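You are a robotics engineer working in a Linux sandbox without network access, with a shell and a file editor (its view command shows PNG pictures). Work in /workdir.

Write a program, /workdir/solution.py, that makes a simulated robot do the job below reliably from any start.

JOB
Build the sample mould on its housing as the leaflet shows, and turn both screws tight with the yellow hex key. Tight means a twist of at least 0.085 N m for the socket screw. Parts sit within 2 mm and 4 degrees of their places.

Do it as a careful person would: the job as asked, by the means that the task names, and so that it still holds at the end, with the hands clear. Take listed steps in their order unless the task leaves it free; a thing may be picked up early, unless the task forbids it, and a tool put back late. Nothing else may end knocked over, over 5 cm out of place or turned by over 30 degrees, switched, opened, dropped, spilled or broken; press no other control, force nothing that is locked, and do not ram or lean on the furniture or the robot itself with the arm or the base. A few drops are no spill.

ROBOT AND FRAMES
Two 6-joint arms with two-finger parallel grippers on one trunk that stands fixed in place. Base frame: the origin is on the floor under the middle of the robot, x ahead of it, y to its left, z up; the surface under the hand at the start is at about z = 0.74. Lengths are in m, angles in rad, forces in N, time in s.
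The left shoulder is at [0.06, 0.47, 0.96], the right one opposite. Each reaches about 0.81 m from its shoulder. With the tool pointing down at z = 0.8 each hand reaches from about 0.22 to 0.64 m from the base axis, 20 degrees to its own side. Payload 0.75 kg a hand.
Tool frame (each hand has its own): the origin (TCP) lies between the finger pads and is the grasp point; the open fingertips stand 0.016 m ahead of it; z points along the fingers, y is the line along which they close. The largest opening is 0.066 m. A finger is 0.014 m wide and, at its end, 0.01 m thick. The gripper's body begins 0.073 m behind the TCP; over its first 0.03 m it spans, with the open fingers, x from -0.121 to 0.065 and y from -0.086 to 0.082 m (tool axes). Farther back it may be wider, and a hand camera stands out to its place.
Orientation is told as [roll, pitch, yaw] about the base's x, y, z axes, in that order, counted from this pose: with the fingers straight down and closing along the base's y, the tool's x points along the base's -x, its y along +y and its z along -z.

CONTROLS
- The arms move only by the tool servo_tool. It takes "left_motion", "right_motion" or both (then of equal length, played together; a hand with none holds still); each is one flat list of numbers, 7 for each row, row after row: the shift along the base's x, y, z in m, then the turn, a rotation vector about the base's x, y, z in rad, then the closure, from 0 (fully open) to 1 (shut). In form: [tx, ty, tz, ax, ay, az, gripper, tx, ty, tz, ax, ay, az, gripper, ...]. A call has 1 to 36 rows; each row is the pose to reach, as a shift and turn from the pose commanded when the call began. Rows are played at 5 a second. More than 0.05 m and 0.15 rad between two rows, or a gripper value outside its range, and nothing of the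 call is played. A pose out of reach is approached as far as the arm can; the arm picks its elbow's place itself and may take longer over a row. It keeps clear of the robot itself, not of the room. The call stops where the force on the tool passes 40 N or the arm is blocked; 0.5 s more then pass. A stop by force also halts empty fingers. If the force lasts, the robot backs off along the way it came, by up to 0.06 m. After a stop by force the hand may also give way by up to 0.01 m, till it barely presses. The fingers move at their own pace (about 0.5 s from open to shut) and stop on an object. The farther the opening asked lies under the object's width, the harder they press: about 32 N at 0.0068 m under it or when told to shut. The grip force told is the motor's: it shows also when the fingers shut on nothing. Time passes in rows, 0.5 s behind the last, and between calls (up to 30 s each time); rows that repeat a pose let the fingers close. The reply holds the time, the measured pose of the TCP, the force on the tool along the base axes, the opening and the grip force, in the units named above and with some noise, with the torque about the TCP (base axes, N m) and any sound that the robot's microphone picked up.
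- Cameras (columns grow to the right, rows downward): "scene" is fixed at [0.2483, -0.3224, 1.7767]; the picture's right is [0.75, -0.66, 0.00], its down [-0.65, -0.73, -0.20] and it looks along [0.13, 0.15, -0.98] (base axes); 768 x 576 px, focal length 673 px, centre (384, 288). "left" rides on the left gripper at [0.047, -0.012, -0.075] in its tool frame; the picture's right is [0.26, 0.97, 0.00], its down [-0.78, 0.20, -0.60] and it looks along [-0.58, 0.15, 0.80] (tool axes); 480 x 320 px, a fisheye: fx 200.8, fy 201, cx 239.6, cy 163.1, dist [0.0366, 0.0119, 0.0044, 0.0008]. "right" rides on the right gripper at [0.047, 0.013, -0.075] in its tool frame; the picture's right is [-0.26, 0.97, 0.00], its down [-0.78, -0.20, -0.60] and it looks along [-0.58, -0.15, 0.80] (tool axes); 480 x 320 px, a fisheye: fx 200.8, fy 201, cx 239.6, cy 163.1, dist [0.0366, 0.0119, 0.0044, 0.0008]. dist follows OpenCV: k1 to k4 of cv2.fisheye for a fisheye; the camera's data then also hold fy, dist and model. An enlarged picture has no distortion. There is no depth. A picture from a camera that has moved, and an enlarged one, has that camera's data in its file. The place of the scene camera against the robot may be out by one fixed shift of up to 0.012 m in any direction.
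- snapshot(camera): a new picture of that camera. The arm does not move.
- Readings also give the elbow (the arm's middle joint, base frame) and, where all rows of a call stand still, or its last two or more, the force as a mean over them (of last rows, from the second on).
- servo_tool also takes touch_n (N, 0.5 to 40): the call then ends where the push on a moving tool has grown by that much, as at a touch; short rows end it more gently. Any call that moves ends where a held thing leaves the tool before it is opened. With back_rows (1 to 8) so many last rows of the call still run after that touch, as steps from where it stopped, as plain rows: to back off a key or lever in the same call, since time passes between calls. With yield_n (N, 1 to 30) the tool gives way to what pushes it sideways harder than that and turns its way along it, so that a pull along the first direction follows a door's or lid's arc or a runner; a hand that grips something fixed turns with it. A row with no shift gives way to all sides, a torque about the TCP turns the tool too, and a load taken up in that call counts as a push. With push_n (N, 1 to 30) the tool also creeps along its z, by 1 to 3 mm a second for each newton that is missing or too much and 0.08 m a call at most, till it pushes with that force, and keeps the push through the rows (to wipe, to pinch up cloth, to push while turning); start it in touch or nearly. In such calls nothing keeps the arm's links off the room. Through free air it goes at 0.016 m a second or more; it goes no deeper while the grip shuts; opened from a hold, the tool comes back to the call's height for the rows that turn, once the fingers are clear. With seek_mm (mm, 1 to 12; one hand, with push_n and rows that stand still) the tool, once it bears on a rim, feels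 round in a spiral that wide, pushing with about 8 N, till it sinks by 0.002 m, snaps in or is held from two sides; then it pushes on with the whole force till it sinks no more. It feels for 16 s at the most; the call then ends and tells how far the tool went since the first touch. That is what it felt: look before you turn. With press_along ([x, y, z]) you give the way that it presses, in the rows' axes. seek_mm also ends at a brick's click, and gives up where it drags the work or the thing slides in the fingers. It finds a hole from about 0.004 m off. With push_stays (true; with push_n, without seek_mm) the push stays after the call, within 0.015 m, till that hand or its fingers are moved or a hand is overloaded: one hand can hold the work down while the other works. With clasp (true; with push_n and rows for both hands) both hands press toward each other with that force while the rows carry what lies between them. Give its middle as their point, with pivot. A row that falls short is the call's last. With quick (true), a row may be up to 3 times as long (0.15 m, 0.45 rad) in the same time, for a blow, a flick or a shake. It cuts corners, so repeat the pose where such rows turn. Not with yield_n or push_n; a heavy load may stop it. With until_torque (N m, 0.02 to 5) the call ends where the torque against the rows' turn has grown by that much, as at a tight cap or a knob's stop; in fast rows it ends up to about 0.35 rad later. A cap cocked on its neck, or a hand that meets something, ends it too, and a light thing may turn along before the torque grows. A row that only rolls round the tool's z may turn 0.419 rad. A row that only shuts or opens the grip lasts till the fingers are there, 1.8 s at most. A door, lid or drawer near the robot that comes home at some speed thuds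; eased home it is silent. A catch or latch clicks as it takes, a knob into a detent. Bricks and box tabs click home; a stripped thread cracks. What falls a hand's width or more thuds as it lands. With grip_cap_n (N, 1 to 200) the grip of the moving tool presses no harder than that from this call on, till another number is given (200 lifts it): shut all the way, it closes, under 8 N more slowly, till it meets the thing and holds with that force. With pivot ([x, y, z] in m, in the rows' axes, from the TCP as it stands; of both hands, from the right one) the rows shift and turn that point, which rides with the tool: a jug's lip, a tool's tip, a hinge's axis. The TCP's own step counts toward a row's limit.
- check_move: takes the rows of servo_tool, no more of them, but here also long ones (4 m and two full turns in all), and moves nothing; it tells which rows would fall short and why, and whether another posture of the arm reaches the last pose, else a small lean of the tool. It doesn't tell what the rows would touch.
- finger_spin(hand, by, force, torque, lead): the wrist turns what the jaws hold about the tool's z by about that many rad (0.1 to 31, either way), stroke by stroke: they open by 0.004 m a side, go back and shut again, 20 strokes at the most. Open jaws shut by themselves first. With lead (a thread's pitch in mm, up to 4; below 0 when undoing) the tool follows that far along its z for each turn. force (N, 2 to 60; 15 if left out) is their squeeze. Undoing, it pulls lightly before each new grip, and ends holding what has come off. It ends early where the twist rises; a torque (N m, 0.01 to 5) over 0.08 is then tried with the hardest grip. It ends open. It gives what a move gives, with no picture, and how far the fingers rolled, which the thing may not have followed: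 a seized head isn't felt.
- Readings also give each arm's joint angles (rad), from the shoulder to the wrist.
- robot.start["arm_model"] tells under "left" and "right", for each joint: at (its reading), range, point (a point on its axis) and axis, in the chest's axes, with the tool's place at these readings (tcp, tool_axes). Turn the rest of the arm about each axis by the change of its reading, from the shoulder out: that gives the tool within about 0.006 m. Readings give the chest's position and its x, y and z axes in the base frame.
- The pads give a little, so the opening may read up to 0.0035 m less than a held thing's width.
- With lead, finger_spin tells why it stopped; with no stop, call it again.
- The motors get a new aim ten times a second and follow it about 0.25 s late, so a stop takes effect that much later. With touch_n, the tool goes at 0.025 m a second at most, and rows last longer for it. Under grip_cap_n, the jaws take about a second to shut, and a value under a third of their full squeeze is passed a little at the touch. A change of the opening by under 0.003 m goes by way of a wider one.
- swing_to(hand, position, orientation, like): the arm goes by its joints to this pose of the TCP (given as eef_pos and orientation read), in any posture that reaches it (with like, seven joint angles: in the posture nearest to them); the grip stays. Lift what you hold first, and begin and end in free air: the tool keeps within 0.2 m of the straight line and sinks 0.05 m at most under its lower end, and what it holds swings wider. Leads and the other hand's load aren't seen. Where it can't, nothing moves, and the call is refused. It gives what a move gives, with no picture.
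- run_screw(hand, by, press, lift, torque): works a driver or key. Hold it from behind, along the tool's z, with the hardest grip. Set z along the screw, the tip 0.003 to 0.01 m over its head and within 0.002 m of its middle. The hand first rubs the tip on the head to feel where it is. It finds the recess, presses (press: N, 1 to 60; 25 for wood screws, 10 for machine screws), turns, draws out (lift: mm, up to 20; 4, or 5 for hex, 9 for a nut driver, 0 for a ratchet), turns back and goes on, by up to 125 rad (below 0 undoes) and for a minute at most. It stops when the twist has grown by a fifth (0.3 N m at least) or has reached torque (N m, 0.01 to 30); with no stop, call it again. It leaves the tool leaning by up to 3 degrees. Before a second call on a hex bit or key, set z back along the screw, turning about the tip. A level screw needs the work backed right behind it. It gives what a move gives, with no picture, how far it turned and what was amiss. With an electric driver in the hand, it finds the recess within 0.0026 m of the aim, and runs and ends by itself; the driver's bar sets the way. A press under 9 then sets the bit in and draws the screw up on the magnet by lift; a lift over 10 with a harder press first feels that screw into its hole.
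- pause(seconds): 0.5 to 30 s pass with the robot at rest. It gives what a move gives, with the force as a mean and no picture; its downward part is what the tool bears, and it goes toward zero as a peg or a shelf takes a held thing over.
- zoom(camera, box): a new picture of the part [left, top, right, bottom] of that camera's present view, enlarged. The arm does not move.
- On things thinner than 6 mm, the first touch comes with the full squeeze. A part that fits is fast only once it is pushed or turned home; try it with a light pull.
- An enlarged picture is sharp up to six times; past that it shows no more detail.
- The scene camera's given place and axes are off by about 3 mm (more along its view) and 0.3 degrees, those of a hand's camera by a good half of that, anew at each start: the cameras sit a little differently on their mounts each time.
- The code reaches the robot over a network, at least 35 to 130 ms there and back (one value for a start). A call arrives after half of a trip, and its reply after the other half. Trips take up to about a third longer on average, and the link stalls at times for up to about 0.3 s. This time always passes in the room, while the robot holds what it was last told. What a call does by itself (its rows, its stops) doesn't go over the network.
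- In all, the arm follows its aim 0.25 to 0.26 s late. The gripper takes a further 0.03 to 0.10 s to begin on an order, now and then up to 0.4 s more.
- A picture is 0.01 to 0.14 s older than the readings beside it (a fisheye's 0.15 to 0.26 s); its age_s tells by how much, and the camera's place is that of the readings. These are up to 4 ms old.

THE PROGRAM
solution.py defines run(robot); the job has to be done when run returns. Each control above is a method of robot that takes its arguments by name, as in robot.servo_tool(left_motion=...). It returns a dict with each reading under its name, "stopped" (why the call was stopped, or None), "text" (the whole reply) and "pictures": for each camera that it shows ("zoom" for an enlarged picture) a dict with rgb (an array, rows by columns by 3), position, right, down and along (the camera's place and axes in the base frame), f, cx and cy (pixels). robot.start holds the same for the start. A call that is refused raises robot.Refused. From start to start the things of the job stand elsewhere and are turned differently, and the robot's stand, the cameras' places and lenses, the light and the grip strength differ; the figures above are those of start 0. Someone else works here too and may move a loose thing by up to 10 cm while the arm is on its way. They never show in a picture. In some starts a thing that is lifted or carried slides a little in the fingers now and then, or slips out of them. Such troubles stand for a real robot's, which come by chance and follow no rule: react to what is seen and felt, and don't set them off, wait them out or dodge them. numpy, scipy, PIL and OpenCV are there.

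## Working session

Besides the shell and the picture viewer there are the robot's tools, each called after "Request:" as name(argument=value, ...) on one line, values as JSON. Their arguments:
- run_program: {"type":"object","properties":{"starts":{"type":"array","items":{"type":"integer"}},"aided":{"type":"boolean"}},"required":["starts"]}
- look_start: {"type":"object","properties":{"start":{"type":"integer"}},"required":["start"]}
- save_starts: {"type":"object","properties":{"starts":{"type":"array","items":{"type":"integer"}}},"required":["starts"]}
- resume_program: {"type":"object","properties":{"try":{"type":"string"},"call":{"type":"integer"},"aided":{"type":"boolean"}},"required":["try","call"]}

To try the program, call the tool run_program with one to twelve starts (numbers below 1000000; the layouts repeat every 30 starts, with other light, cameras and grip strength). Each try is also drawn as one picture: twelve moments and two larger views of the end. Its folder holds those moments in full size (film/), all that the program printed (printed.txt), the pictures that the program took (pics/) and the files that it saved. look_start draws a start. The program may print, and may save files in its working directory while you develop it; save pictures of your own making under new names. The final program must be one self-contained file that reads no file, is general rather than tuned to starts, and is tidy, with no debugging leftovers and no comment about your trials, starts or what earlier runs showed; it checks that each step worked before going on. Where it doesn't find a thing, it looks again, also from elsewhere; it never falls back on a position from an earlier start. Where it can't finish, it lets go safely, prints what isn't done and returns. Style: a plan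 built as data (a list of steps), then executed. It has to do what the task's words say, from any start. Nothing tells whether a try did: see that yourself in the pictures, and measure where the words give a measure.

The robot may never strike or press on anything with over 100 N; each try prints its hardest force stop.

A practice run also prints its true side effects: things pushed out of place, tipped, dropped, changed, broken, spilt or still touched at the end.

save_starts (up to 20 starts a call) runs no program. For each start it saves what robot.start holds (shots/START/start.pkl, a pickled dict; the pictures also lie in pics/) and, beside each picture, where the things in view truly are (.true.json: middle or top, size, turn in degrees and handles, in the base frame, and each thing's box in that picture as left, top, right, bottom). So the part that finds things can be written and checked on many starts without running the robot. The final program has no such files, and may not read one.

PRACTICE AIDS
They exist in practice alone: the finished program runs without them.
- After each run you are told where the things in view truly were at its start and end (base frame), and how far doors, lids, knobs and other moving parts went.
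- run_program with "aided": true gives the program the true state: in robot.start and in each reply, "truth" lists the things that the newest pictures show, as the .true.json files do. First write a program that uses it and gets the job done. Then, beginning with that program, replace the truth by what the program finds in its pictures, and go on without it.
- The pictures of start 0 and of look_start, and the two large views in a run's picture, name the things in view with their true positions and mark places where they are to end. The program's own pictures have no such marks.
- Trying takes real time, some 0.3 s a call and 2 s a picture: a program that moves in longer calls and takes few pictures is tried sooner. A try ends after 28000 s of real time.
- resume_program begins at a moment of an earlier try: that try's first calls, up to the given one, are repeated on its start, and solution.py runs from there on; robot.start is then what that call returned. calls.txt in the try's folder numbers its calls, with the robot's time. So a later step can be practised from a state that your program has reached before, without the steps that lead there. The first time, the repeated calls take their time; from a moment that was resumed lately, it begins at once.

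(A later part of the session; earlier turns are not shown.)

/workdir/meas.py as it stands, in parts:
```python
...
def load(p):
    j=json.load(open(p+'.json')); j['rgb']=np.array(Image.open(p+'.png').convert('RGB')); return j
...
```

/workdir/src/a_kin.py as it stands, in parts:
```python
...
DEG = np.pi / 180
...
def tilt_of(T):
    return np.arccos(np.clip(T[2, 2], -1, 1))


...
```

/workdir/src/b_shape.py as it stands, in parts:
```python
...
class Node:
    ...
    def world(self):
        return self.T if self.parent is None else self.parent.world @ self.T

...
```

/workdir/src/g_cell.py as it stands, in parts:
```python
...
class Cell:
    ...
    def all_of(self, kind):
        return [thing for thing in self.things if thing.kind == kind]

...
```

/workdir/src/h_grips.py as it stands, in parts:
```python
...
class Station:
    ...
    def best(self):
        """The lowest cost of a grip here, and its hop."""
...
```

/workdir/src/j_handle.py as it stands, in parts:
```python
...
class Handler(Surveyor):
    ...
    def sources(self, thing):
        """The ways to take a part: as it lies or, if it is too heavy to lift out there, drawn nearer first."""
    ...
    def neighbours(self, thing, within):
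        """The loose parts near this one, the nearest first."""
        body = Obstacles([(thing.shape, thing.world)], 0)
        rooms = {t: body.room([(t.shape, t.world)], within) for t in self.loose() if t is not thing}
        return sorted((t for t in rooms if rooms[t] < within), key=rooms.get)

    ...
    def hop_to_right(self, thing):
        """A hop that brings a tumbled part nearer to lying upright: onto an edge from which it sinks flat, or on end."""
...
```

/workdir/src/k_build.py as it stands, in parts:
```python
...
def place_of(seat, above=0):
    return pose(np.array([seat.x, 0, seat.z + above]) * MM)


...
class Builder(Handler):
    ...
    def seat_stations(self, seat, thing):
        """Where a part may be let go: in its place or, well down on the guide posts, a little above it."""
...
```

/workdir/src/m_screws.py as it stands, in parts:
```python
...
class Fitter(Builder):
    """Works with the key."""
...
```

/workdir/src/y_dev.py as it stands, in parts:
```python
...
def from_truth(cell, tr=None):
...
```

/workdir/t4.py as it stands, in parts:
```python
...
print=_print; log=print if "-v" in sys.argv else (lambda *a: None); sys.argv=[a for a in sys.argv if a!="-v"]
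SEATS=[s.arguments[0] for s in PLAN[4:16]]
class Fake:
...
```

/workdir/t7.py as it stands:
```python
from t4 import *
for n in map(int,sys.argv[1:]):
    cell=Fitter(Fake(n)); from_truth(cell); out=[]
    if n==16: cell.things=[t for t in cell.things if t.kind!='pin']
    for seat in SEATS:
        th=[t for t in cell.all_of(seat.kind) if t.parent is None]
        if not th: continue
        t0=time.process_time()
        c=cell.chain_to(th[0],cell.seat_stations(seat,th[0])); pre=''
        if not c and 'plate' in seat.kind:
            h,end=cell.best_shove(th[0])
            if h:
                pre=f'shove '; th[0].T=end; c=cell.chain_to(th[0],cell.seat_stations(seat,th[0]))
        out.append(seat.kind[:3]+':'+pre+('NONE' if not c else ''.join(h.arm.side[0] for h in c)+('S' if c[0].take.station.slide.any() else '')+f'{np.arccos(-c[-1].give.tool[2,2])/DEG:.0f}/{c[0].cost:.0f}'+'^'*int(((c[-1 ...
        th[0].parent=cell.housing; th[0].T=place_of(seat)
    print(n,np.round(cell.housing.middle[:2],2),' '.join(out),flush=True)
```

```bash
cd /workdir && export OMP_NUM_THREADS=1 && cat src/h_grips.py src/j_handle.py
```

```text
# ---------------------------------------------------------------- choosing grips

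# Two faces to press on: their heading, distance, half length and heights, and how low the fingertips may end.
Pinch = namedtuple('Pinch', 'turn width half heights lows')
Grip = namedtuple('Grip', 'T width cost')
Hop = namedtuple('Hop', 'arm width take give choice cost')
Stop = namedtuple('Stop', 'station T tool opening')

PINCHES = {
    'ejector plate': [Pinch(0, 50, 50, (0, 10), (2,))],
    'retainer plate': [Pinch(0, 50, 50, (0, 10), (2,))],
    'core plate': [Pinch(0, 50, 70, (0, 20), (4, 10))],
    'cavity plate': [Pinch(0, 50, 70, (0, 20), (4, 10))],
    'insert': [Pinch(0, 32, 23, (0, 16), (3, 9.5)), Pinch(90, 46, 16, (0, 16), (3,))],
    'bush': [Pinch(0, 26, 27, (11.5, 19.2), (13,)), Pinch(90, 54, 13, (11.5, 19.2), (9, 13))],
    'pin': [Pinch(0, 6, 0, (5, 71), (14, 24, 34, 46))],
    'spring': [Pinch(0, 19.6, 0, (0, 29), (4, 11, 17))],
    'screw': [Pinch(0, 10, 0, (14, 20), (10, 12.5))],
    'key': [Pinch(90, 5.6, 0, (0, 84), (46, 54, 62))],
}
HANDLE_GRIPS = [Grip(tool_pose(UP * 0.096, 0, tilt * DEG) @ pose(-UP * 0.003), 0.016, 0) for tilt in range(0, 70, 5)]
PAD_POINTS = np.array([(x, 0, z) for x in range(-5, 8) for z in range(-5, 16)]) * MM
FINGERTIP = np.array([2, 0, 15]) * MM
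HOP_COST = 5.0
HEAVY = ('core plate', 'cavity plate')
HEAVY_REACH = 0.635


@lru_cache(None)
def grips_of(kind):
    """The tool's poses against a part that hold it well, each with a cost."""
    grips, part = {}, Obstacles([(SHAPES[kind], np.eye(4))], -1)
    for pinch, tilt in product(PINCHES[kind], np.arange(-60, 91, 10) * DEG):
        offsets = (0, -4.5, 4.5) if kind == 'screw' else [x for x in (0, -12, 12, -24, 24) if abs(x) <= pinch.half / 2]
        for low, offset, depth in product(pinch.lows, offsets, (4,) if pinch.half else (11, 5, 1, -2)):
            tip = np.array([offset + depth * np.sin(tilt), 0, low + 7 * abs(np.sin(tilt)) + 1]) * MM
            T = tool_pose(tip, 0, tilt) @ pose(-FINGERTIP)
            x, _, z = carry(T, PAD_POINTS).T / MM
            touch = (np.abs(x) <= max(pinch.half, 1)) & (z >= pinch.heights[0]) & (z <= pinch.heights[1])
            T = flat((0, 0, 0), pinch.turn * DEG) @ T
            hand = hand_shape(round(pinch.width) + 6, 1)
            if touch.sum() > 3 and part.room([(hand, T)], 0.003) > 0.0022:
                lever = np.hypot(x[touch].std(), z[touch].std())
                cost = (2.5 / lever) ** 2 + (x[touch].mean() / 12) ** 2 + (low / 40) ** 2 * (kind == 'pin')
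                cost += (kind == 'screw') * abs(offset) * 0.6
                grips[tuple(np.round(T / (2 * MM)).ravel())] = Grip(T, pinch.width * MM, cost)
    return list(grips.values())


@lru_cache(None)
def snatches_of(kind):
    """More grips, for a part that has tumbled: from either side, and also across two of its edges."""
    grips, pinch = list(grips_of(kind)), PINCHES[kind][0]
    middle, thickness = np.mean(pinch.heights), np.ptp(pinch.heights)
    part = Obstacles([(SHAPES[kind], np.eye(4))], -1)
    for roll, tilt, offset, depth in product(np.array([-30, -15, 15, 30]) * DEG, (-40, -20, 0, 20, 40), (-0.5, 0, 0.5), (3, 7)):
        width = pinch.width * np.cos(roll) + thickness * abs(np.sin(roll))
        low = middle - abs(pinch.width * abs(np.sin(roll)) - thickness * np.cos(roll)) / 2 - depth
        T = tool_pose(np.array([offset * pinch.half, 0, low + 3 * abs(np.sin(tilt * DEG))]) * MM, 0, tilt * DEG)
        T = turned(T @ pose(-FINGERTIP), (roll, 0, 0), UP * middle * MM)
        if part.room([(hand_shape(round(width) + 6, 1), T)], 0.003) > 0.002:
            grips.append(Grip(T, width * MM, 2 + 8 * abs(roll) + 6 / depth + (offset * pinch.half / 15) ** 2))
    return grips + [grip._replace(T=flip_of(kind) @ grip.T) for grip in grips]


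def rakes_at(thing, bearing, opening):
    """The tool's poses against a part with both fingertips behind its top, on the side of this bearing."""
    rakes, part, hand = [], Obstacles([(thing.shape, thing.world)], -1), hand_shape(opening, 1)
    top = thing.corners[:, 2].max()
    crest = thing.corners[thing.corners[:, 2] > top - 0.015].mean(0)
    for yaw, tilt in product((0, np.pi), np.arange(-40, 51, 10) * DEG):
        T = tool_pose(crest, bearing + yaw, tilt)
        T[2, 3] += top - 7 * MM - carry(T, hand.solids[1].corners)[:, 2].min()
        while (lack := 0.003 - part.room([(hand, T)], 0.003)) > 0:
            T = shifted(T, heading(bearing) * max(lack, MM))
        rakes.append(Grip(inv(thing.world) @ T, opening * MM, 2 * tilt ** 2))
    return rakes


def spun(T, count, first=0.0):
    """This pose, turned about its z to so many headings."""
    return T @ np.array([flat((0, 0, 0), first + 2 * np.pi * k / count) for k in range(count)])


def twins_of(kind, T):
    """The poses in which a part looks as it does in this one. A round one that lies gets a level y axis."""
    if kind not in ROUND:
        return spun(T, 2)
    twins = spun(T, 24, np.arctan2(T[2, 1], T[2, 0]) if abs(T[2, 2]) < 0.95 else 0)
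    return np.vstack([twins, twins @ turned(np.eye(4), (0, np.pi, 0), SHAPES[kind].middle)]) if kind == 'spring' else twins


def strain(arm, tools):
    """How awkward these poses of the tool are for the arm; infinite where it can't take them."""
    q = arm.chain.postures(nudged(np.eye(4), -np.r_[arm.errors[6:9], 0, 0, 0]) @ tools)
    reach = (arm.chain.upper + arm.chain.fore) * np.cos((q[..., 2] - arm.chain.crook) / 2)
    room = arm.chain.room(q - arm.errors[:6])
    cost = (np.maximum(reach - 0.52, 0) / 0.035) ** 2 + (np.maximum(0.7 - q[..., 4], 0) / 0.2) ** 2
    cost += (np.maximum(0.4 - room, 0) / 0.2) ** 2 + 6 * (room < 0.1) + (1 + tools[..., 2, 2]) * 1.5
    for T in arm.mishaps:
        alike = (tools[..., :3, :3] * T[:3, :3]).sum((-1, -2)) > 2.85
        cost += 2.0 * (alike & (np.linalg.norm(tools[..., :2, 3] - T[:2, 3], axis=-1) < 0.04))
    return np.where((reach < 0.598) & (room > 0.03) & (q[..., 4] > 0.2), cost, np.inf)


class Station:
    """A pose in which a part is taken or put, and what each grip of each arm costs there.

    The costs are hopeful at first; check() adds what the things round about have to say.
    The hand may slide along the table before it lifts. Unless poses are given, any twin of the pose will do.
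    """

    def __init__(self, arms, kind, T, obstacles, lift, spares=(14, 7), extra=0.0, weight=1, lifted=True,
                 slide=0 * UP, grips=None, poses=None):
        self.arms, self.grips, self.T, self.shape = arms, grips or grips_of(kind), T, SHAPES[kind]
        self.obstacles, self.lift, self.spares, self.slide = obstacles, lift, spares, slide
        self.poses = twins_of(kind, T) if poses is None else poses
        self.tools = self.poses[:, None] @ np.array([grip.T for grip in self.grips])
        solids = hand_shape(min(66, round(PINCHES[kind][0].width) + spares[-1]), 1).solids
        fingers, body = (self.tools[..., 2, :3] @ np.vstack([solid.corners for solid in part]).T
                         + self.tools[..., 2, 3:] - TABLE for part in (solids[:4], solids[4:]))
        above = (fingers.min(-1) > 0.8 * MM) & (body.min(-1) > 8 * MM)
        self.cost = np.full((2,) + above.shape, np.inf)
        for cost, arm in zip(self.cost, arms):
            low = self.tools[above]
            out = np.linalg.norm((low[:, :3, 3] + slide - arm.chain.shoulder)[:, :2], axis=1)
            heavy = np.where(lifted & (kind in HEAVY) & (out > HEAVY_REACH), np.inf, 0)
            cost[above] = extra + heavy + weight * np.maximum(strain(arm, low), strain(arm, pose(UP * lift) @ low))
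        self.least = self.cost.min(1).ravel()
        self.stops = {}

    def room(self, arm, tool, opening, slide):
        hand, room = hand_shape(round(opening / MM), arm.sign), 0.006
        for begin, way in ((0 * UP, slide), (slide, UP * self.lift)):
            for share in np.linspace(0, 1, int(norm(way) / 0.016) + 2) if way.any() else ():
                room = self.obstacles.room([(hand, shifted(tool, begin + share * way))], room)
                if room < 1.2 * MM:
                    return room
        return room

    def check(self, choice):
        """The best way to take this arm and grip here, or None if the check has changed its cost."""
        side, g = divmod(choice, len(self.grips))
        index = side, self.cost[side, :, g].argmin(), g
        if index in self.stops:
            return self.stops[index]
        arm, tool, width = self.arms[side], self.tools[index[1:]], self.grips[g].width
        q, options = arm.joints_for(tool), [(np.inf, 0)]
        shut, hand = self.room(arm, tool, width - MM, self.slide), hand_shape(round(width / MM) + 8, arm.sign)
        rises = Obstacles([(self.shape, self.T)], 0).room([(hand, shifted(tool, UP * self.lift * k)) for k in (0.4, 1)], MM) > 0
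        if shut > 1.2 * MM and rises and q is not None and self.obstacles.room(arm.bodies(q)[1:3], 0.01) >= 0.01:
            for k, spare in enumerate(self.spares):
                opening = min(WIDEST, width + spare * MM)
                room = min(shut, self.room(arm, tool, opening, 0 * UP))
                options.append((1.5 * k + ((0.006 - room) / 0.003) ** 2 if room > 1.2 * MM else np.inf, opening))
        cost, opening = min(options)
        self.cost[index] += cost
        self.least = self.cost.min(1).ravel()
        self.stops[index] = Stop(self, self.poses[index[1]], tool, opening)
        return None

    def stop_for(self, choice):
        """The checked way to take this arm and grip here, or None if there is none."""
        stop = None
        while stop is None and np.isfinite(self.least[choice]):
            stop = self.check(choice)
        return stop

    def best(self):
        """The lowest cost of a grip here, and its hop."""
        while True:
            costs = self.least + np.tile([grip.cost for grip in self.grips], 2)
            choice = costs.argmin()
            if costs[choice] == np.inf:
                return np.inf, None
            stop = self.check(choice)
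            if stop:
                return costs[choice], self.hop(choice, stop, stop, costs[choice])

    def hop(self, choice, take, give, cost):
        side, g = divmod(choice, len(self.grips))
        return Hop(self.arms[side], self.grips[g].width, take, give, choice, cost)


def cheapest_chain(source, relays, goals, limit=60.0):
    """The cheapest hops from the source to a goal, by way of two relays at most; None if there are none."""
    stations = relays + goals
    gripping = np.tile([grip.cost for grip in source.grips], 2) + HOP_COST
    for _ in range(4000):
        least = np.array([station.least for station in stations])
        holding, layers, best = source.least + gripping, [], (limit, None, None)
        for hop in range(3 if relays else 1):
            choices = (holding + least).argmin(1)
            arrived = (holding + least).min(1)
            goal = len(relays) + arrived[len(relays):].argmin()
            best = min(best, (arrived[goal], hop, goal), key=lambda option: option[0])
            leaving = (arrived[:, None] + least + gripping)[:max(len(relays), 1)]
            layers.append((choices, leaving.argmin(0)))
            holding = leaving.min(0)
        cost, last, end = best
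        if last is None:
            return None
        chain = []
        for hop in range(last, -1, -1):
            choice = layers[hop][0][end]
            begin = layers[hop - 1][1][choice] if hop else None
            take, give = (stations[begin] if hop else source).check(choice), stations[end].check(choice)
            chain.insert(0, source.hop(choice, take, give, cost))
            end = begin
        if all(hop.take and hop.give for hop in chain):
            return chain
    return None


# ---------------------------------------------------------------- taking and putting

IN_HAND = (1.0, 0.15, 1.0), (0.4, 2, 0.4)
SLIDE = (0.7, 0.03, 0.7), (0.1, 1.5, 0.1)
SLIP = (5, 0.1, 5), (0.3, 10, 0.3)
SNATCHED = (2, 1.5, 2), (6, 4, 3)
BRINK = 0.018
SPOTS = box_corners(np.arange(0.27, 0.55, 0.045), np.arange(-0.45, 0.36, 0.05), (TABLE,))
Verdict = namedtuple('Verdict', 'score quality T')


def resting(T):
    """The spread of a thing that was put down in this pose."""
    return spread_of((1.5, 1.5, 0.05), (0.1, 0.1, 2), T[:3, :3].T)


def lift_at(kind, T):
    return min(np.ptp(carry(T, SHAPES[kind].corners)[:, 2]), 0.04) + 0.016


class Changed(Trouble):
    """A close look shows that a part lies otherwise than its grip was planned for."""


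class Handler(Surveyor):
    """Takes parts and puts them down."""

    def slides_freely(self, thing, end):
        obstacles = self.obstacles([thing], 0)
        way = [(thing.shape, between(thing.world, end, share)) for share in np.linspace(0.125, 1, 8)]
        room = obstacles.room([(thing.shape, thing.world)], 0.01)
        return self.inland(carry(end, thing.shape.corners)) > BRINK and (
            obstacles.room(way, 0.01) >= min(0.7 * room, room) - (3 if thing.leans else 0.5) * MM)

    def sources(self, thing):
        """The ways to take a part: as it lies or, if it is too heavy to lift out there, drawn nearer first."""
        where = self.arms, thing.kind, thing.world, self.obstacles([thing], 0), lift_at(thing.kind, thing.world)
        yield Station(*where)
        out = min(((thing.middle - arm.chain.shoulder) * [1, 1, 0] for arm in self.arms), key=norm)
        if thing.kind in HEAVY and not thing.leans and norm(out) > HEAVY_REACH - 0.02:
            for length, turn in product(np.arange(0.02, 0.15, 0.02), (0, 25, -25, 50, -50, 70, -70)):
                slide = -length * rot(UP * turn * DEG) @ unit(out)
                if norm(out + slide) < HEAVY_REACH - 0.02 and self.slides_freely(thing, shifted(thing.world, slide)):
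                    station = Station(*where, slide=slide)
                    if station.best()[1]:
                        yield station
                        return

    def places(self, thing, spots, attitude, yaws, grips, extra=0.0):
        """The stations at those of these spots on the table where a part has room in this attitude."""
        obstacles, stations = self.obstacles([thing], 0), []
        for spot, yaw in product(spots, yaws):
            T = flat(spot, yaw * DEG) @ attitude
            room, corners = obstacles.room([(thing.shape, T)], 0.04), carry(T, thing.shape.corners)
            if room > 0.015 and self.inland(corners) > BRINK and corners[:, 0].min() > 0.23:
                cost = extra + ((0.04 - room) / 0.02) ** 2 + (max(0.09 - self.inland(spot), 0) / 0.04) ** 2
                stations.append(Station(self.arms, thing.kind, T, obstacles, lift_at(thing.kind, T), extra=cost, grips=grips))
        return stations

    def relays(self, thing, found, grips=None):
        """Free places on the table for a part, upright or lying as it was found."""
        lying = min(attitudes_of(thing.kind), key=lambda attitude: abs(tilt_of(attitude) - tilt_of(found)))
        yaws = () if thing.kind == 'key' else (0,) if thing.kind in ROUND else range(0, 180, 30)
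< truncated lines 280-298 >
...dy.room([(t.shape, t.world)], within) for t in self.loose() if t is not thing}
        return sorted((t for t in rooms if rooms[t] < within), key=rooms.get)

    def burdens(self, thing):
        """The parts that lie or lean on this one."""
        return [t for t in self.neighbours(thing, 3 * MM) if t.kind != 'pin' and (
            t.corners[:, 2].min() > thing.corners[:, 2].min() + 4 * MM or t.leans and 'plate' in t.kind and not thing.leans)]

    def outlook(self, thing, T):
        """What it would cost to take a plate that has been shoved to this pose."""
        upside_down, obstacles = T[2, 2] < 0, self.obstacles([thing], 0)
        where = self.arms, thing.kind, T, obstacles, lift_at(thing.kind, T)
        grips = snatches_of(thing.kind) if upside_down else None
        cost = min(Station(*where, grips=grips).best()[0], 12 + Station(*where, lifted=False, grips=grips).best()[0])
        return min(cost, 40 if thing.leans else np.inf) + 16 * upside_down

    def best_shove(self, thing):
        """The push that most cheaply brings a plate to where it can be gripped, and the plate's pose after it."""
        obstacles, lift, best = self.obstacles([thing], 0), lift_at(thing.kind, thing.world), (np.inf, None, None)
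        on_edge, lengths = abs(thing.world[2, 2]) < 0.3, (0.04, 0.06) if thing.leans else (0.03, 0.055, 0.08, 0.11, 0.14, 0.18)
        for quarter, skew in product((1, 3) if on_edge else range(4), np.array([0, 20, -20]) * DEG):
            bearing, rakes = yaw_of(thing.world) + quarter * np.pi / 2 + skew, None
            for length in lengths:
                end = shifted(turned(thing.world, UP * skew, thing.middle), -length * heading(bearing))
                if self.slides_freely(thing, end):
                    rakes = rakes or rakes_at(thing, bearing, 44 if quarter % 2 else 20)
                    slide = -(length + 0.003 + 0.03 * abs(skew)) * heading(bearing)
                    cost, hop = Station(self.arms, thing.kind, thing.world, obstacles, lift, (0,), lifted=False,
                                        slide=slide, grips=rakes, poses=thing.world[None]).best()
                    if hop:
                        end = turned(end, np.cross(heading(bearing), UP) * on_edge, carry(end, thing.shape.middle))
                        end = face_up(thing.kind, levelled(thing.kind, end)) if thing.leans else end
                        best = min(best, (cost + 30 * length + 14 * abs(skew) + self.outlook(thing, end), hop, end),
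                                   key=lambda option: option[0])
        return best[1:]

    def hop_to_right(self, thing):
        """A hop that brings a tumbled part nearer to lying upright: onto an edge from which it sinks flat, or on end."""
        kind, obstacles = thing.kind, self.obstacles([thing], 0)
        where = self.arms, kind, thing.world, obstacles, lift_at(kind, thing.world)
        source = Station(*where, grips=snatches_of(kind))
        choices = [choice for choice in range(len(source.least)) if source.stop_for(choice)]
        if not choices:
            return None
        grips = [source.grips[g] for g in sorted({choice % len(source.grips) for choice in choices})]
        reach = np.min([np.linalg.norm(SPOTS - self.arms[side].chain.shoulder, axis=1)
                        for side in {choice // len(source.grips) for choice in choices}], 0)
        others = self.obstacles(table=0)
        rooms = [others.room([(thing.shape, flat(spot, yaw)) for yaw in (0, np.pi / 2)], 0.1) for spot in SPOTS]
        spots = SPOTS[np.argsort(0.5 * np.maximum(reach - 0.5, 0) - rooms)[:10]]
        turns = [((roll * DEG, 0, 0), abs(wrap(roll, 180)) / 7 + 16 * (roll > 90)) for roll in (0, 20, 40, 180, 200, 220)
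                 if roll < 90 or thing.leans] + [((0, np.pi / 2, 0), 8)] * int(thing.T[2, 2] < -0.3)
        goals = [place for turn, extra in turns
                 for place in self.places(thing, spots, grounded(kind, turn), range(0, 360, 30), grips, extra)]
        return goals and cheapest_chain(Station(*where, grips=grips), [], goals, 80.0)

    def hop_aside(self, thing, other):
        """A hop that takes a part well away from another."""
        places = [place for place in self.relays(thing, thing.world) if norm(place.T[:3, 3] - other.middle) > 0.15]
        return places and next(filter(None, (cheapest_chain(source, [], places) for source in self.sources(thing))), None)

    def make_way(self, thing):
        """Look closely at a part that can't be taken. Then right it, shove it, or move what lies on it or hems it in."""
        arm = not thing.examined and self.hover_over(thing.corners)
        if arm:
            self.belief.loosen(thing, resting(thing.T))
            return self.inspect(arm, thing, afresh=True)
        for other in self.burdens(thing) or [thing] + self.neighbours(thing, 0.09):
            chain = other is not thing and not self.burdens(other) and self.hop_aside(other, thing)
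            if not chain and other.kind in BLOCKS and (other.leans or other.T[2, 2] < 0):
                chain = self.hop_to_right(other)
            if chain:
                self.pick(other, chain[0])
                return self.put(other, chain[0])
            hop, end = self.best_shove(other) if 'plate' in other.kind and (other is thing or other.leans) else (None, None)
            if hop:
                return self.shove(other, hop, end)
        for other in [thing] + self.burdens(thing):
            self.forget(other)
        raise Trouble(f'no grip leads the {thing.kind} to its place')

    def inspect(self, arm, thing, afresh=False):
        """Measure a part from the hand, with what lies round it."""
        around = thing.middle + box_corners((-1, 1), (-1, 1), (0,)) * 0.035
        view = self.hand_view(arm, np.vstack([thing.corners, around]))
        if thing is arm.held:
            self.check_hold(thing, [view])
        elif afresh and thing.kind in BLOCKS and thing.parent is None:
            self.reconsider(thing, view)
        if not self.study([view], self.sights(), [thing]):
            if thing is not arm.held:
                self.forget(thing)
            raise Trouble(f'the {thing.kind} is not where it was')
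        thing.examined = True

    def reconsider(self, thing, view):
        """A part may lean, lie flat after all, or be the other way up. Go by that if the view agrees better."""
        known = thing.T

        def judge(guess, freedom):
            thing.T = guess
            fit = self.belief.fit([view], [thing], self.things)
            fit.prior[:6, :6] += freedom * askew(thing, view.node.world[:3, 3], 4, 5, 6)
            T = fit.run(1500).things[0].T
            fit.undo()
            thing.T = known
            return Verdict(fit.support.get(thing, 0) - 0.45 * fit.seen.get(thing, 0) + 3 * T[2, 2], fit.quality(), T)

        near = judge(known, 0)
        wide = max((judge(T, 1) for T in [known] + [levelled(thing.kind, known)] * thing.leans), key=lambda v: v.score)
        flipped = wide if thing.kind in TWO_FACED else judge(wide.T @ flip_of(thing.kind), 1)
        log('reconsider', thing.kind, [(round(v.score), round(v.quality, 2), round(tilt_of(v.T) / DEG)) for v in (near, wide, flipped)])
        if flipped.score > max(near.score, wide.score) + 12 and flipped.quality > 0.45:
            self.lay(thing, flipped.T)
        elif wide.quality > max(near.quality + 0.07, 0.45):
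            self.lay(thing, wide.T)

    def check_hold(self, thing, views):
        """A held thing may have slid in the fingers: search widely, and go by that if the views agree better."""
        self.belief.loosen(thing, self.in_grip(thing, *SLIDE))
        near = self.belief.fit(views, [thing], self.things).run()
        strained = norm(near.offset()[:3]) > 3.5 * MM
        near.undo()
        wide = self.belief.fit(views, [thing], self.things)
        wide.prior[:6, :6] += self.in_grip(thing, *SLIP)
        slid = wide.run(1500).things[0].T
        wide.undo()
        if wide.quality() > near.quality() + (-0.02 if strained else 0.05):
            log('SLID', thing.kind, mmdeg(gap(thing.T, slid)), near.quality(), wide.quality())
            thing.T = slid
            self.belief.enter(thing, self.in_grip(thing, *IN_HAND))

    def has_slid(self, arm, hop, shift, turn):
        """Has the held thing moved in the fingers by more than this, against the grip as it was planned?"""
        step = gap(np.eye(4), arm.held.T @ inv(hop.take.station.T) @ hop.take.tool)
        return norm(step[:3]) > shift or norm(step[3:]) > turn

    def attach(self, arm, thing, grip):
        """The pads have centred the part and turned it square to themselves."""
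        planned = inv(grip)
        step = gap(planned, inv(arm.T) @ thing.world)
        middle = carry(inv(arm.T), thing.middle) * [1, 0, 1] + carry(planned, thing.shape.middle) * [0, 1, 0]
        T = nudged(planned, step * [0, 0, 0, 0, 1, 0])
        thing.T, thing.parent = shifted(T, middle - carry(T, thing.shape.middle)), arm
        across_edges = abs(grip[2, 1]) > 0.1
        arm.held, arm.gripped = thing, arm.width - 4 * MM * across_edges
        self.belief.enter(thing, self.in_grip(thing, *(SNATCHED if across_edges else IN_HAND)))

    def in_grip(self, thing, shift, turn):
        """The spread of a held part that may shift along the tool's axes and turn about the pads."""
        back = inv(thing.T)
        lever = np.eye(6)
        lever[:3, 3:] = np.cross(carry(back, FINGERTIP / 2), np.eye(3)).T
        return lever @ spread_of(shift, turn, back[:3, :3]) @ lever.T

    def detach(self, arm, parent, T, spread):
        thing, arm.held = arm.held, None
        thing.T, thing.parent = T, parent
        self.belief.enter(thing, spread)

    def reach_for(self, thing, hop):
        """Bring the fingers to their place at a part; return that place in the part's axes."""
        arm, station = hop.arm, hop.take.station
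        grip = inv(station.T) @ hop.take.tool
        self.open_hand(arm, hop.take.opening)
        self.travel(arm, shifted(thing.world @ grip, UP * station.lift))
        self.belief.loosen(thing, resting(thing.T))
        self.inspect(arm, thing, afresh=True)
        change = gap(station.T, thing.world)
        if thing.kind in BLOCKS and thing.parent is None and (
                abs(change[2]) > 3 * MM or norm(change[3:5]) > 4 * DEG or abs(change[5]) > 20 * DEG):
            raise Changed(f'the {thing.kind} lies otherwise than it seemed')
        arm.glide(shifted(thing.world @ grip, UP * min(station.lift - 0.01, 0.03)), 0.02)
        arm.glide(shifted(thing.world @ grip, UP * 0.006), 0.012)
        self.inspect(arm, thing)
        arm.glide(shifted(thing.world @ grip, UP * MM))
        arm.settle(thing.world @ grip, FINGERTIP, 1.0, 0.8)
        return grip

    def shove(self, thing, hop, end):
        arm, station = hop.arm, hop.take.station
        self.reach_for(thing, hop)
        arm.glide(shifted(arm.T, station.slide), 0.01, free=False)
        thing.T = end
        self.belief.enter(thing, spread_of((6, 6, 0.05), (0.1, 0.1, 6)))
        arm.glide(shifted(arm.T, UP * station.lift), 0.015)
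        self.inspect(arm, thing)

    def take_hold(self, thing, hop):
        arm, station = hop.arm, hop.take.station
        grip = self.reach_for(thing, hop)
        arm.grip(max(hop.width - 0.009, 0))
        if not -4.2 * MM < arm.width - hop.width < 2 * MM:
            arm.grip(hop.take.opening)
            arm.glide(shifted(arm.T, UP * station.lift))
            raise Trouble(f'the {arm.side} hand missed the {thing.kind}')
        self.attach(arm, thing, grip)

    def pick(self, thing, hop):
        arm, station = hop.arm, hop.take.station
        self.take_hold(thing, hop)
        wedged = thing.kind in BLOCKS and not lies_flat(thing.kind, station.T)
        arm.hop = hop
        if station.slide.any():
            arm.glide(shifted(arm.T, station.slide + UP * MM), 0.01, free=False)
        arm.glide(shifted(arm.T, UP * min(station.lift, 0.04)), 0.015)
        if wedged:
            self.withdraw(arm)
        self.inspect(arm, thing)

    def release(self, arm, hop, parent, T, spread):
        self.detach(arm, parent, T, spread)
        arm.grip(hop.give.opening, 0.004)
        arm.glide(shifted(arm.T, UP * hop.give.station.lift), 0.02)

    def put(self, thing, hop, look=True):
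        """Set the held part down. If it has turned far in the fingers, it is left to right itself."""
        arm = hop.arm
        goal = hop.give.T @ inv(hop.take.T) @ hop.take.station.T

        def aim(height):
            turn = gap(goal @ inv(thing.T), hop.give.tool)[3:]
            T = turned(goal, unit(turn) * max(norm(turn) - 6 * DEG, 0), carry(goal, thing.shape.middle))
            lowest = [carry(place, thing.shape.corners)[:, 2].min() for place in (goal, T)]
            return shifted(T, UP * (height + lowest[0] - lowest[1])) @ inv(thing.T)

        self.travel(arm, aim(0.025))
        for height in (0.006, -0.0007):
            if look:
                self.inspect(arm, thing)
            arm.glide(aim(height), 0.01, free=height > 0)
        T = face_up(thing.kind, shifted(goal, (thing.middle - carry(goal, thing.shape.middle)) * [1, 1, 0]))
        self.release(arm, hop, None, T, resting(T))
        self.inspect(arm, thing, afresh=thing.leans)

    def withdraw(self, arm):
        """Go straight up till the hand and its load are clear of everything."""
        obstacles = self.obstacles()
        for _ in range(12):
            if obstacles.room(arm.bodies(), 0.008) >= 0.008:
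                return
            arm.step_to(self.raised(arm, arm.q, 0.011), free=False)

    def put_back(self, arm, look):
        """Set the held part where it was or, if that wasn't the bare table, on a free place."""
        hop, take = arm.hop, arm.hop.take
        give = take._replace(T=shifted(take.T, take.station.slide), tool=shifted(take.tool, take.station.slide))
        if carry(take.T, arm.held.shape.corners)[:, 2].min() > TABLE + 2.5 * MM:
            places = sorted(self.relays(arm.held, take.station.T, take.station.grips), key=lambda place: place.least[hop.choice])
            give = next(filter(None, (place.stop_for(hop.choice) for place in places)), give)
        self.withdraw(arm)
        self.put(arm.held, hop._replace(give=give), look)

    def let_go(self, arm):
        thing = arm.held
        self.detach(arm, None, thing.world, resting(thing.world))
        self.forget(thing)
        arm.grip(min(arm.width + 0.007, WIDEST), 0.004)

    def free_hand(self, arm):
        """Set down what the hand holds, as gently as may be, and take the hand out of the way."""
        for look in (True, False):
            if arm.held and not arm.emptied:
                with suppress(Trouble):
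                    self.put_back(arm, look)
        if arm.held:
            self.let_go(arm)
        self.withdraw(arm)
        self.park(arm)
```

```bash
cd /workdir && export OMP_NUM_THREADS=1 && time python3 t7.py 15; cat t4.py; cat shots/15/*scene*.true.json 2>/dev/null | head -c 3000; ls shots/15 shots/15/pics
```

```text
15 [ 0.5  -0.15] eje:r30/14 pin:r20/7 pin:r50/8 ret:lr20/15 spr:lr30/13 spr:lr10/13 cor:lr20/12 ins:r10/8 cav:r20/6 bus:NONE scr:r10/9 scr:r10/7
from dev import *
import os; os.chdir('/tmp'); exec(open('/workdir/src/y_dev.py').read()); os.chdir('/workdir')
print=_print; log=print if "-v" in sys.argv else (lambda *a: None); sys.argv=[a for a in sys.argv if a!="-v"]
SEATS=[s.arguments[0] for s in PLAN[4:16]]
class Fake:
    def __init__(s,n):
        s.start=pickle.load(open(f'shots/{n}/start.pkl','rb')); s.Refused=Exception
        tr={}
        for f in glob.glob(f'shots/{n}/pics/*.true.json'):
            d=json.load(open(f)); d=d if isinstance(d,list) else d.get('things',d)
            for t in d: tr[(t['name'],tuple(t['centre']))]=t
        s.start['truth']=list(tr.values())
if __name__=='__main__':
  for n in map(int,sys.argv[1:]):
    print('=== start',n)
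    cell=Fitter(Fake(n)); from_truth(cell)
    for seat in SEATS:
        th=[t for t in cell.all_of(seat.kind) if t.parent is None]
        if not th: continue
        cell.chain_to(th[0],cell.seat_stations(seat,th[0]))
        th[0].parent=cell.housing; th[0].T=pose(np.array([seat.x,0,seat.z])*MM)
shots/15:
pics
start.pkl

shots/15/pics:
000_left.json
000_left.png
000_left.true.json
000_right.json
000_right.png
000_right.true.json
000_scene.json
000_scene.png
000_scene.true.json
real	0m32.430s
user	0m30.916s
sys	0m1.292s
```

```bash
cd /workdir && export OMP_NUM_THREADS=1 && cat > u15.py <<'EOF'
from t4 import *
n=15
cell=Fitter(Fake(n)); from_truth(cell)
for t in cell.things: print(t.kind, np.round(t.middle,3), round(tilt_of(t.world)/DEG), t.parent.kind if t.parent else None)
for seat in SEATS:
    th=[t for t in cell.all_of(seat.kind) if t.parent is None]
    if not th: continue
    if seat.kind=='bush':
        b=th[0]
        for s in cell.sources(b): print('source',s.best()[0])
        print([ (round(s.best()[0],1)) for s in cell.seat_stations(seat,b)])
        print('neigh',[t.kind for t in cell.neighbours(b,0.09)])
        print(b.leans, b.world.round(3))
        print(cell.hop_to_right(b))
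        break
    th[0].parent=cell.housing; th[0].T=place_of(seat)
EOF
python3 u15.py; sed -n 275,300p src/j_handle.py | head -0; sed -n 60,90p src/j_handle.py
```

```text
housing [ 0.5   -0.15   0.792] 0 None
pin rack [0.33  0.    0.752] 0 None
screw rack [ 0.315 -0.42   0.75 ] 0 None
key stand [ 0.42  -0.53   0.762] 0 None
key [ 0.42  -0.53   0.795] 0 key stand
leaflet [ 0.79  -0.15   0.873] 0 None
ejector plate [0.331 0.138 0.745] 0 None
retainer plate [0.32  0.306 0.745] 0 None
core plate [0.477 0.119 0.75 ] 0 None
insert [ 0.602 -0.268  0.748] 0 None
cavity plate [ 0.555 -0.421  0.75 ] 0 None
bush [ 0.443 -0.129  0.743] 0 None
pin [0.33  0.055 0.779] 0 None
spring [0.588 0.104 0.754] 0 None
pin [0.33  0.018 0.779] 0 None
spring [0.32  0.274 0.764] 0 None
screw [ 0.509 -0.296  0.75 ] 0 None
screw [ 0.442 -0.274  0.75 ] 0 None
source inf
[np.float64(2.2)]
neigh []
False [[ 0.643  0.766  0.     0.443]
 [-0.766  0.643  0.    -0.129]
 [ 0.     0.     1.     0.73 ]
 [ 0.     0.     0.     1.   ]]
None
        return stations

    def relays(self, thing, found, grips=None):
        """Free places on the table for a part, upright or lying as it was found."""
        lying = min(attitudes_of(thing.kind), key=lambda attitude: abs(tilt_of(attitude) - tilt_of(found)))
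        yaws = () if thing.kind == 'key' else (0,) if thing.kind in ROUND else range(0, 180, 30)
        upright = self.places(thing, SPOTS, np.eye(4), yaws, grips, 12 * (thing.kind == 'pin'))
        return upright + (self.places(thing, SPOTS, lying, range(0, 360, 30), grips) if tilt_of(lying) > 0.2 else [])

    def chain_to(self, thing, goals):
        relays = None
        for source in self.sources(thing):
            if np.isfinite(source.least).any():
                chain = cheapest_chain(source, [], goals, 17.0)
                if not chain:
                    relays = relays or self.relays(thing, thing.world)
                    chain = cheapest_chain(source, relays, goals)
                if chain:
                    return chain
        return None

    def neighbours(self, thing, within):
        """The loose parts near this one, the nearest first."""
        body = Obstacles([(thing.shape, thing.world)], 0)
        rooms = {t: body.room([(t.shape, t.world)], within) for t in self.loose() if t is not thing}
        return sorted((t for t in rooms if rooms[t] < within), key=rooms.get)

    def burdens(self, thing):
        """The parts that lie or lean on this one."""
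        return [t for t in self.neighbours(thing, 3 * MM) if t.kind != 'pin' and (
            t.corners[:, 2].min() > thing.corners[:, 2].min() + 4 * MM or t.leans and 'plate' in t.kind and not thing.leans)]
```

View /workdir/shots/15/pics/000_scene.png

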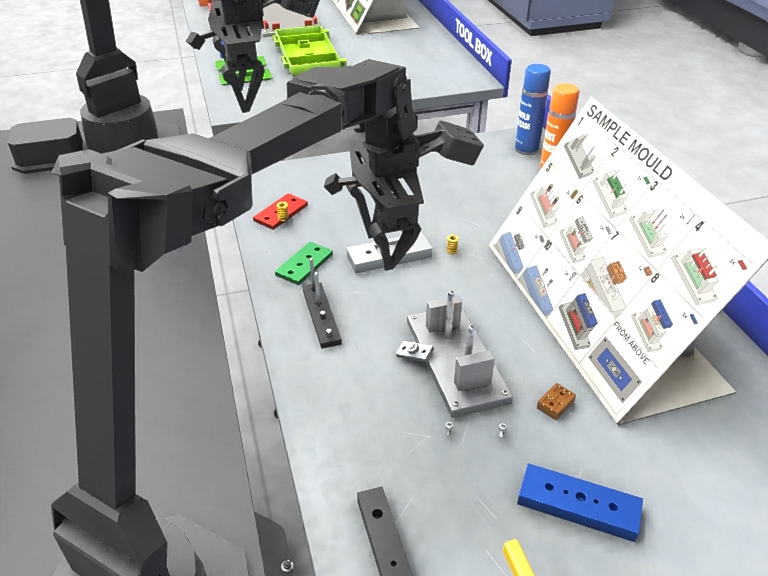

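```bash
cd /workdir && python3 -c "
import json
d=json.load(open('shots/15/pics/000_scene.true.json'))
d=d if isinstance(d,list) else d.get('things',d)
for t in d:
    if 'bush' in t['name'] or 'housing' in t['name']: print(t)
d=json.load(open('shots/14/pics/000_scene.true.json'))
d=d if isinstance(d,list) else d.get('things',d)
for t in d:
    if 'bush' in t['name']: print(t)
from PIL import Image
im=Image.open('shots/15/pics/000_scene.png').crop((370,280,530,420)).resize((960,840),Image.LANCZOS); im.save('v/a.png')
"; grep -n "bush" -A8 src/d_models.py | head -40; grep -n "housing" -A14 src/d_models.py | head -40
```

```text
{'name': 'sprue bush', 'centre': [0.443, -0.129, 0.754], 'size': [0.054, 0.026, 0.026], 'yaw': -50.0, 'tilt': 24, 'foot_top_z': [0.73, 0.778], 'box': [395, 341, 434, 362]}
{'name': 'sprue bush', 'centre': [0.473, -0.127, 0.753], 'size': [0.054, 0.026, 0.026], 'yaw': -66.0, 'tilt': 0, 'foot_top_z': [0.74, 0.766], 'box': [353, 274, 374, 299]}
38:def bush_shape():
39-    shape = Shape().rod(0, 0, (0, 11.5), 12).block((-27, 27), (-13, 13), (11.5, 19.2)).rod(0, 0, (19.2, 25.7), 18)
40-    for x, z in product((-18, 18), (11.5, 19.2)):
41-        shape.ring(x, 0, z, 7.4)
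42-    return shape
43-
44-
45-def housing_shape():
46-    shape = Shape().block((-99.7, 99.7), (-44.6, 44.6), (0, 15.7))
--
86:    'bush': bush_shape(),
87-    'pin': Shape().rod(0, 0, (0, 5), 10).rod(0, 0, (5, 70.3), 6, rims=(True, False)).ring(0, 0, 71, 4.6),
88-    'spring': Shape().rod(0, 0, (0, 29), 19.6).ring(0, 0, 29, 11.7).ring(0, 0, 0, 11.7),
89-    'screw': Shape().rod(0, 0, (0, 14), 5.8, rims=(True, False)).rod(0, 0, (14, 19.7), 10).ring(0, 0, 20, 6.3),
90-    'key': Shape().rod(0, 0, (0, 84), 5.4, rims=(True, False)).lump((0, 0, 94), (36, 8, 10), 4),
91-    'housing': housing_shape(),
92-    'pin rack': pin_rack_shape(),
93-    'screw rack': screw_rack_shape(),
94-    'leaflet': leaflet_shape(),
--
99:BLOCKS = {'ejector plate': 5, 'retainer plate': 5, 'core plate': 10, 'cavity plate': 10, 'insert': 8, 'bush': 15.35}
100-ROUND = ('pin', 'spring', 'screw')
101-TWO_FACED = ('retainer plate',)
102-WEIGHTS = {'core plate': 3.3, 'cavity plate': 3.3, 'ejector plate': 1.2, 'retainer plate': 1.2, 'insert': 0.6}
103-
104-FINGER_SECTIONS = [(15, -2, 8.5, 0, 2.5), (-35, -22, 26, 4, 24), (-52, -25, 31, 5, 27), (-73, -22, 27, 6, 27)]
105-FINGER_EDGES = [[(7.5, -0.17, 15), (-0.9, -0.17, 15)], [(-2.5, 0.15, 12.2), (-15.7, 3.84, -20)],
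106-                [(8.4, 4, 13), (13.05, 13.56, -10)]]
107-PAD = ((-7, 7), (0, 10), (-73, 16))
45:def housing_shape():
46-    shape = Shape().block((-99.7, 99.7), (-44.6, 44.6), (0, 15.7))
47-    for side in (-1, 1):
48-        shape.block((side * 52.3, side * 69.9), (-24.7, 24.7), (15.7, 66))
49-        shape.rod(side * 38, 0, (15.7, 99.5), 9.8, rims=(True, False))
50-        shape.rod(side * 38, 0, (99.5, 103.7), 9.8, top=5.5, rims=(False, True))
51-        for y in (-36, 36):
52-            shape.ring(side * 91, y, 18, 4).ring(side * 91, y, 17, 8)
53-    return shape
54-
55-
56-def pin_rack_shape():
57-    shape = Shape().block((-70, 70), (-16, 16), (0, 11.9))
58-    for x in (16, 58):
59-        shape.rod(x, 0, (11.9, 23), 8.7)
--
91:    'housing': housing_shape(),
92-    'pin rack': pin_rack_shape(),
93-    'screw rack': screw_rack_shape(),
94-    'leaflet': leaflet_shape(),
95-    'key stand': Shape().block((-18, 18), (-18, 18), (0, 45)).ring(0, 0, 45, 7.4),
96-}
97-
98-# The parts that may tumble into any attitude, and the height at which their outline is much the same either way up.
99-BLOCKS = {'ejector plate': 5, 'retainer plate': 5, 'core plate': 10, 'cavity plate': 10, 'insert': 8, 'bush': 15.35}
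100-ROUND = ('pin', 'spring', 'screw')
101-TWO_FACED = ('retainer plate',)
102-WEIGHTS = {'core plate': 3.3, 'cavity plate': 3.3, 'ejector plate': 1.2, 'retainer plate': 1.2, 'insert': 0.6}
103-
104-FINGER_SECTIONS = [(15, -2, 8.5, 0, 2.5), (-35, -22, 26, 4, 24), (-52, -25, 31, 5, 27), (-73, -22, 27, 6, 27)]
105-FINGER_EDGES = [[(7.5, -0.17, 15), (-0.9, -0.17, 15)], [(-2.5, 0.15, 12.2), (-15.7, 3.84, -20)],
```

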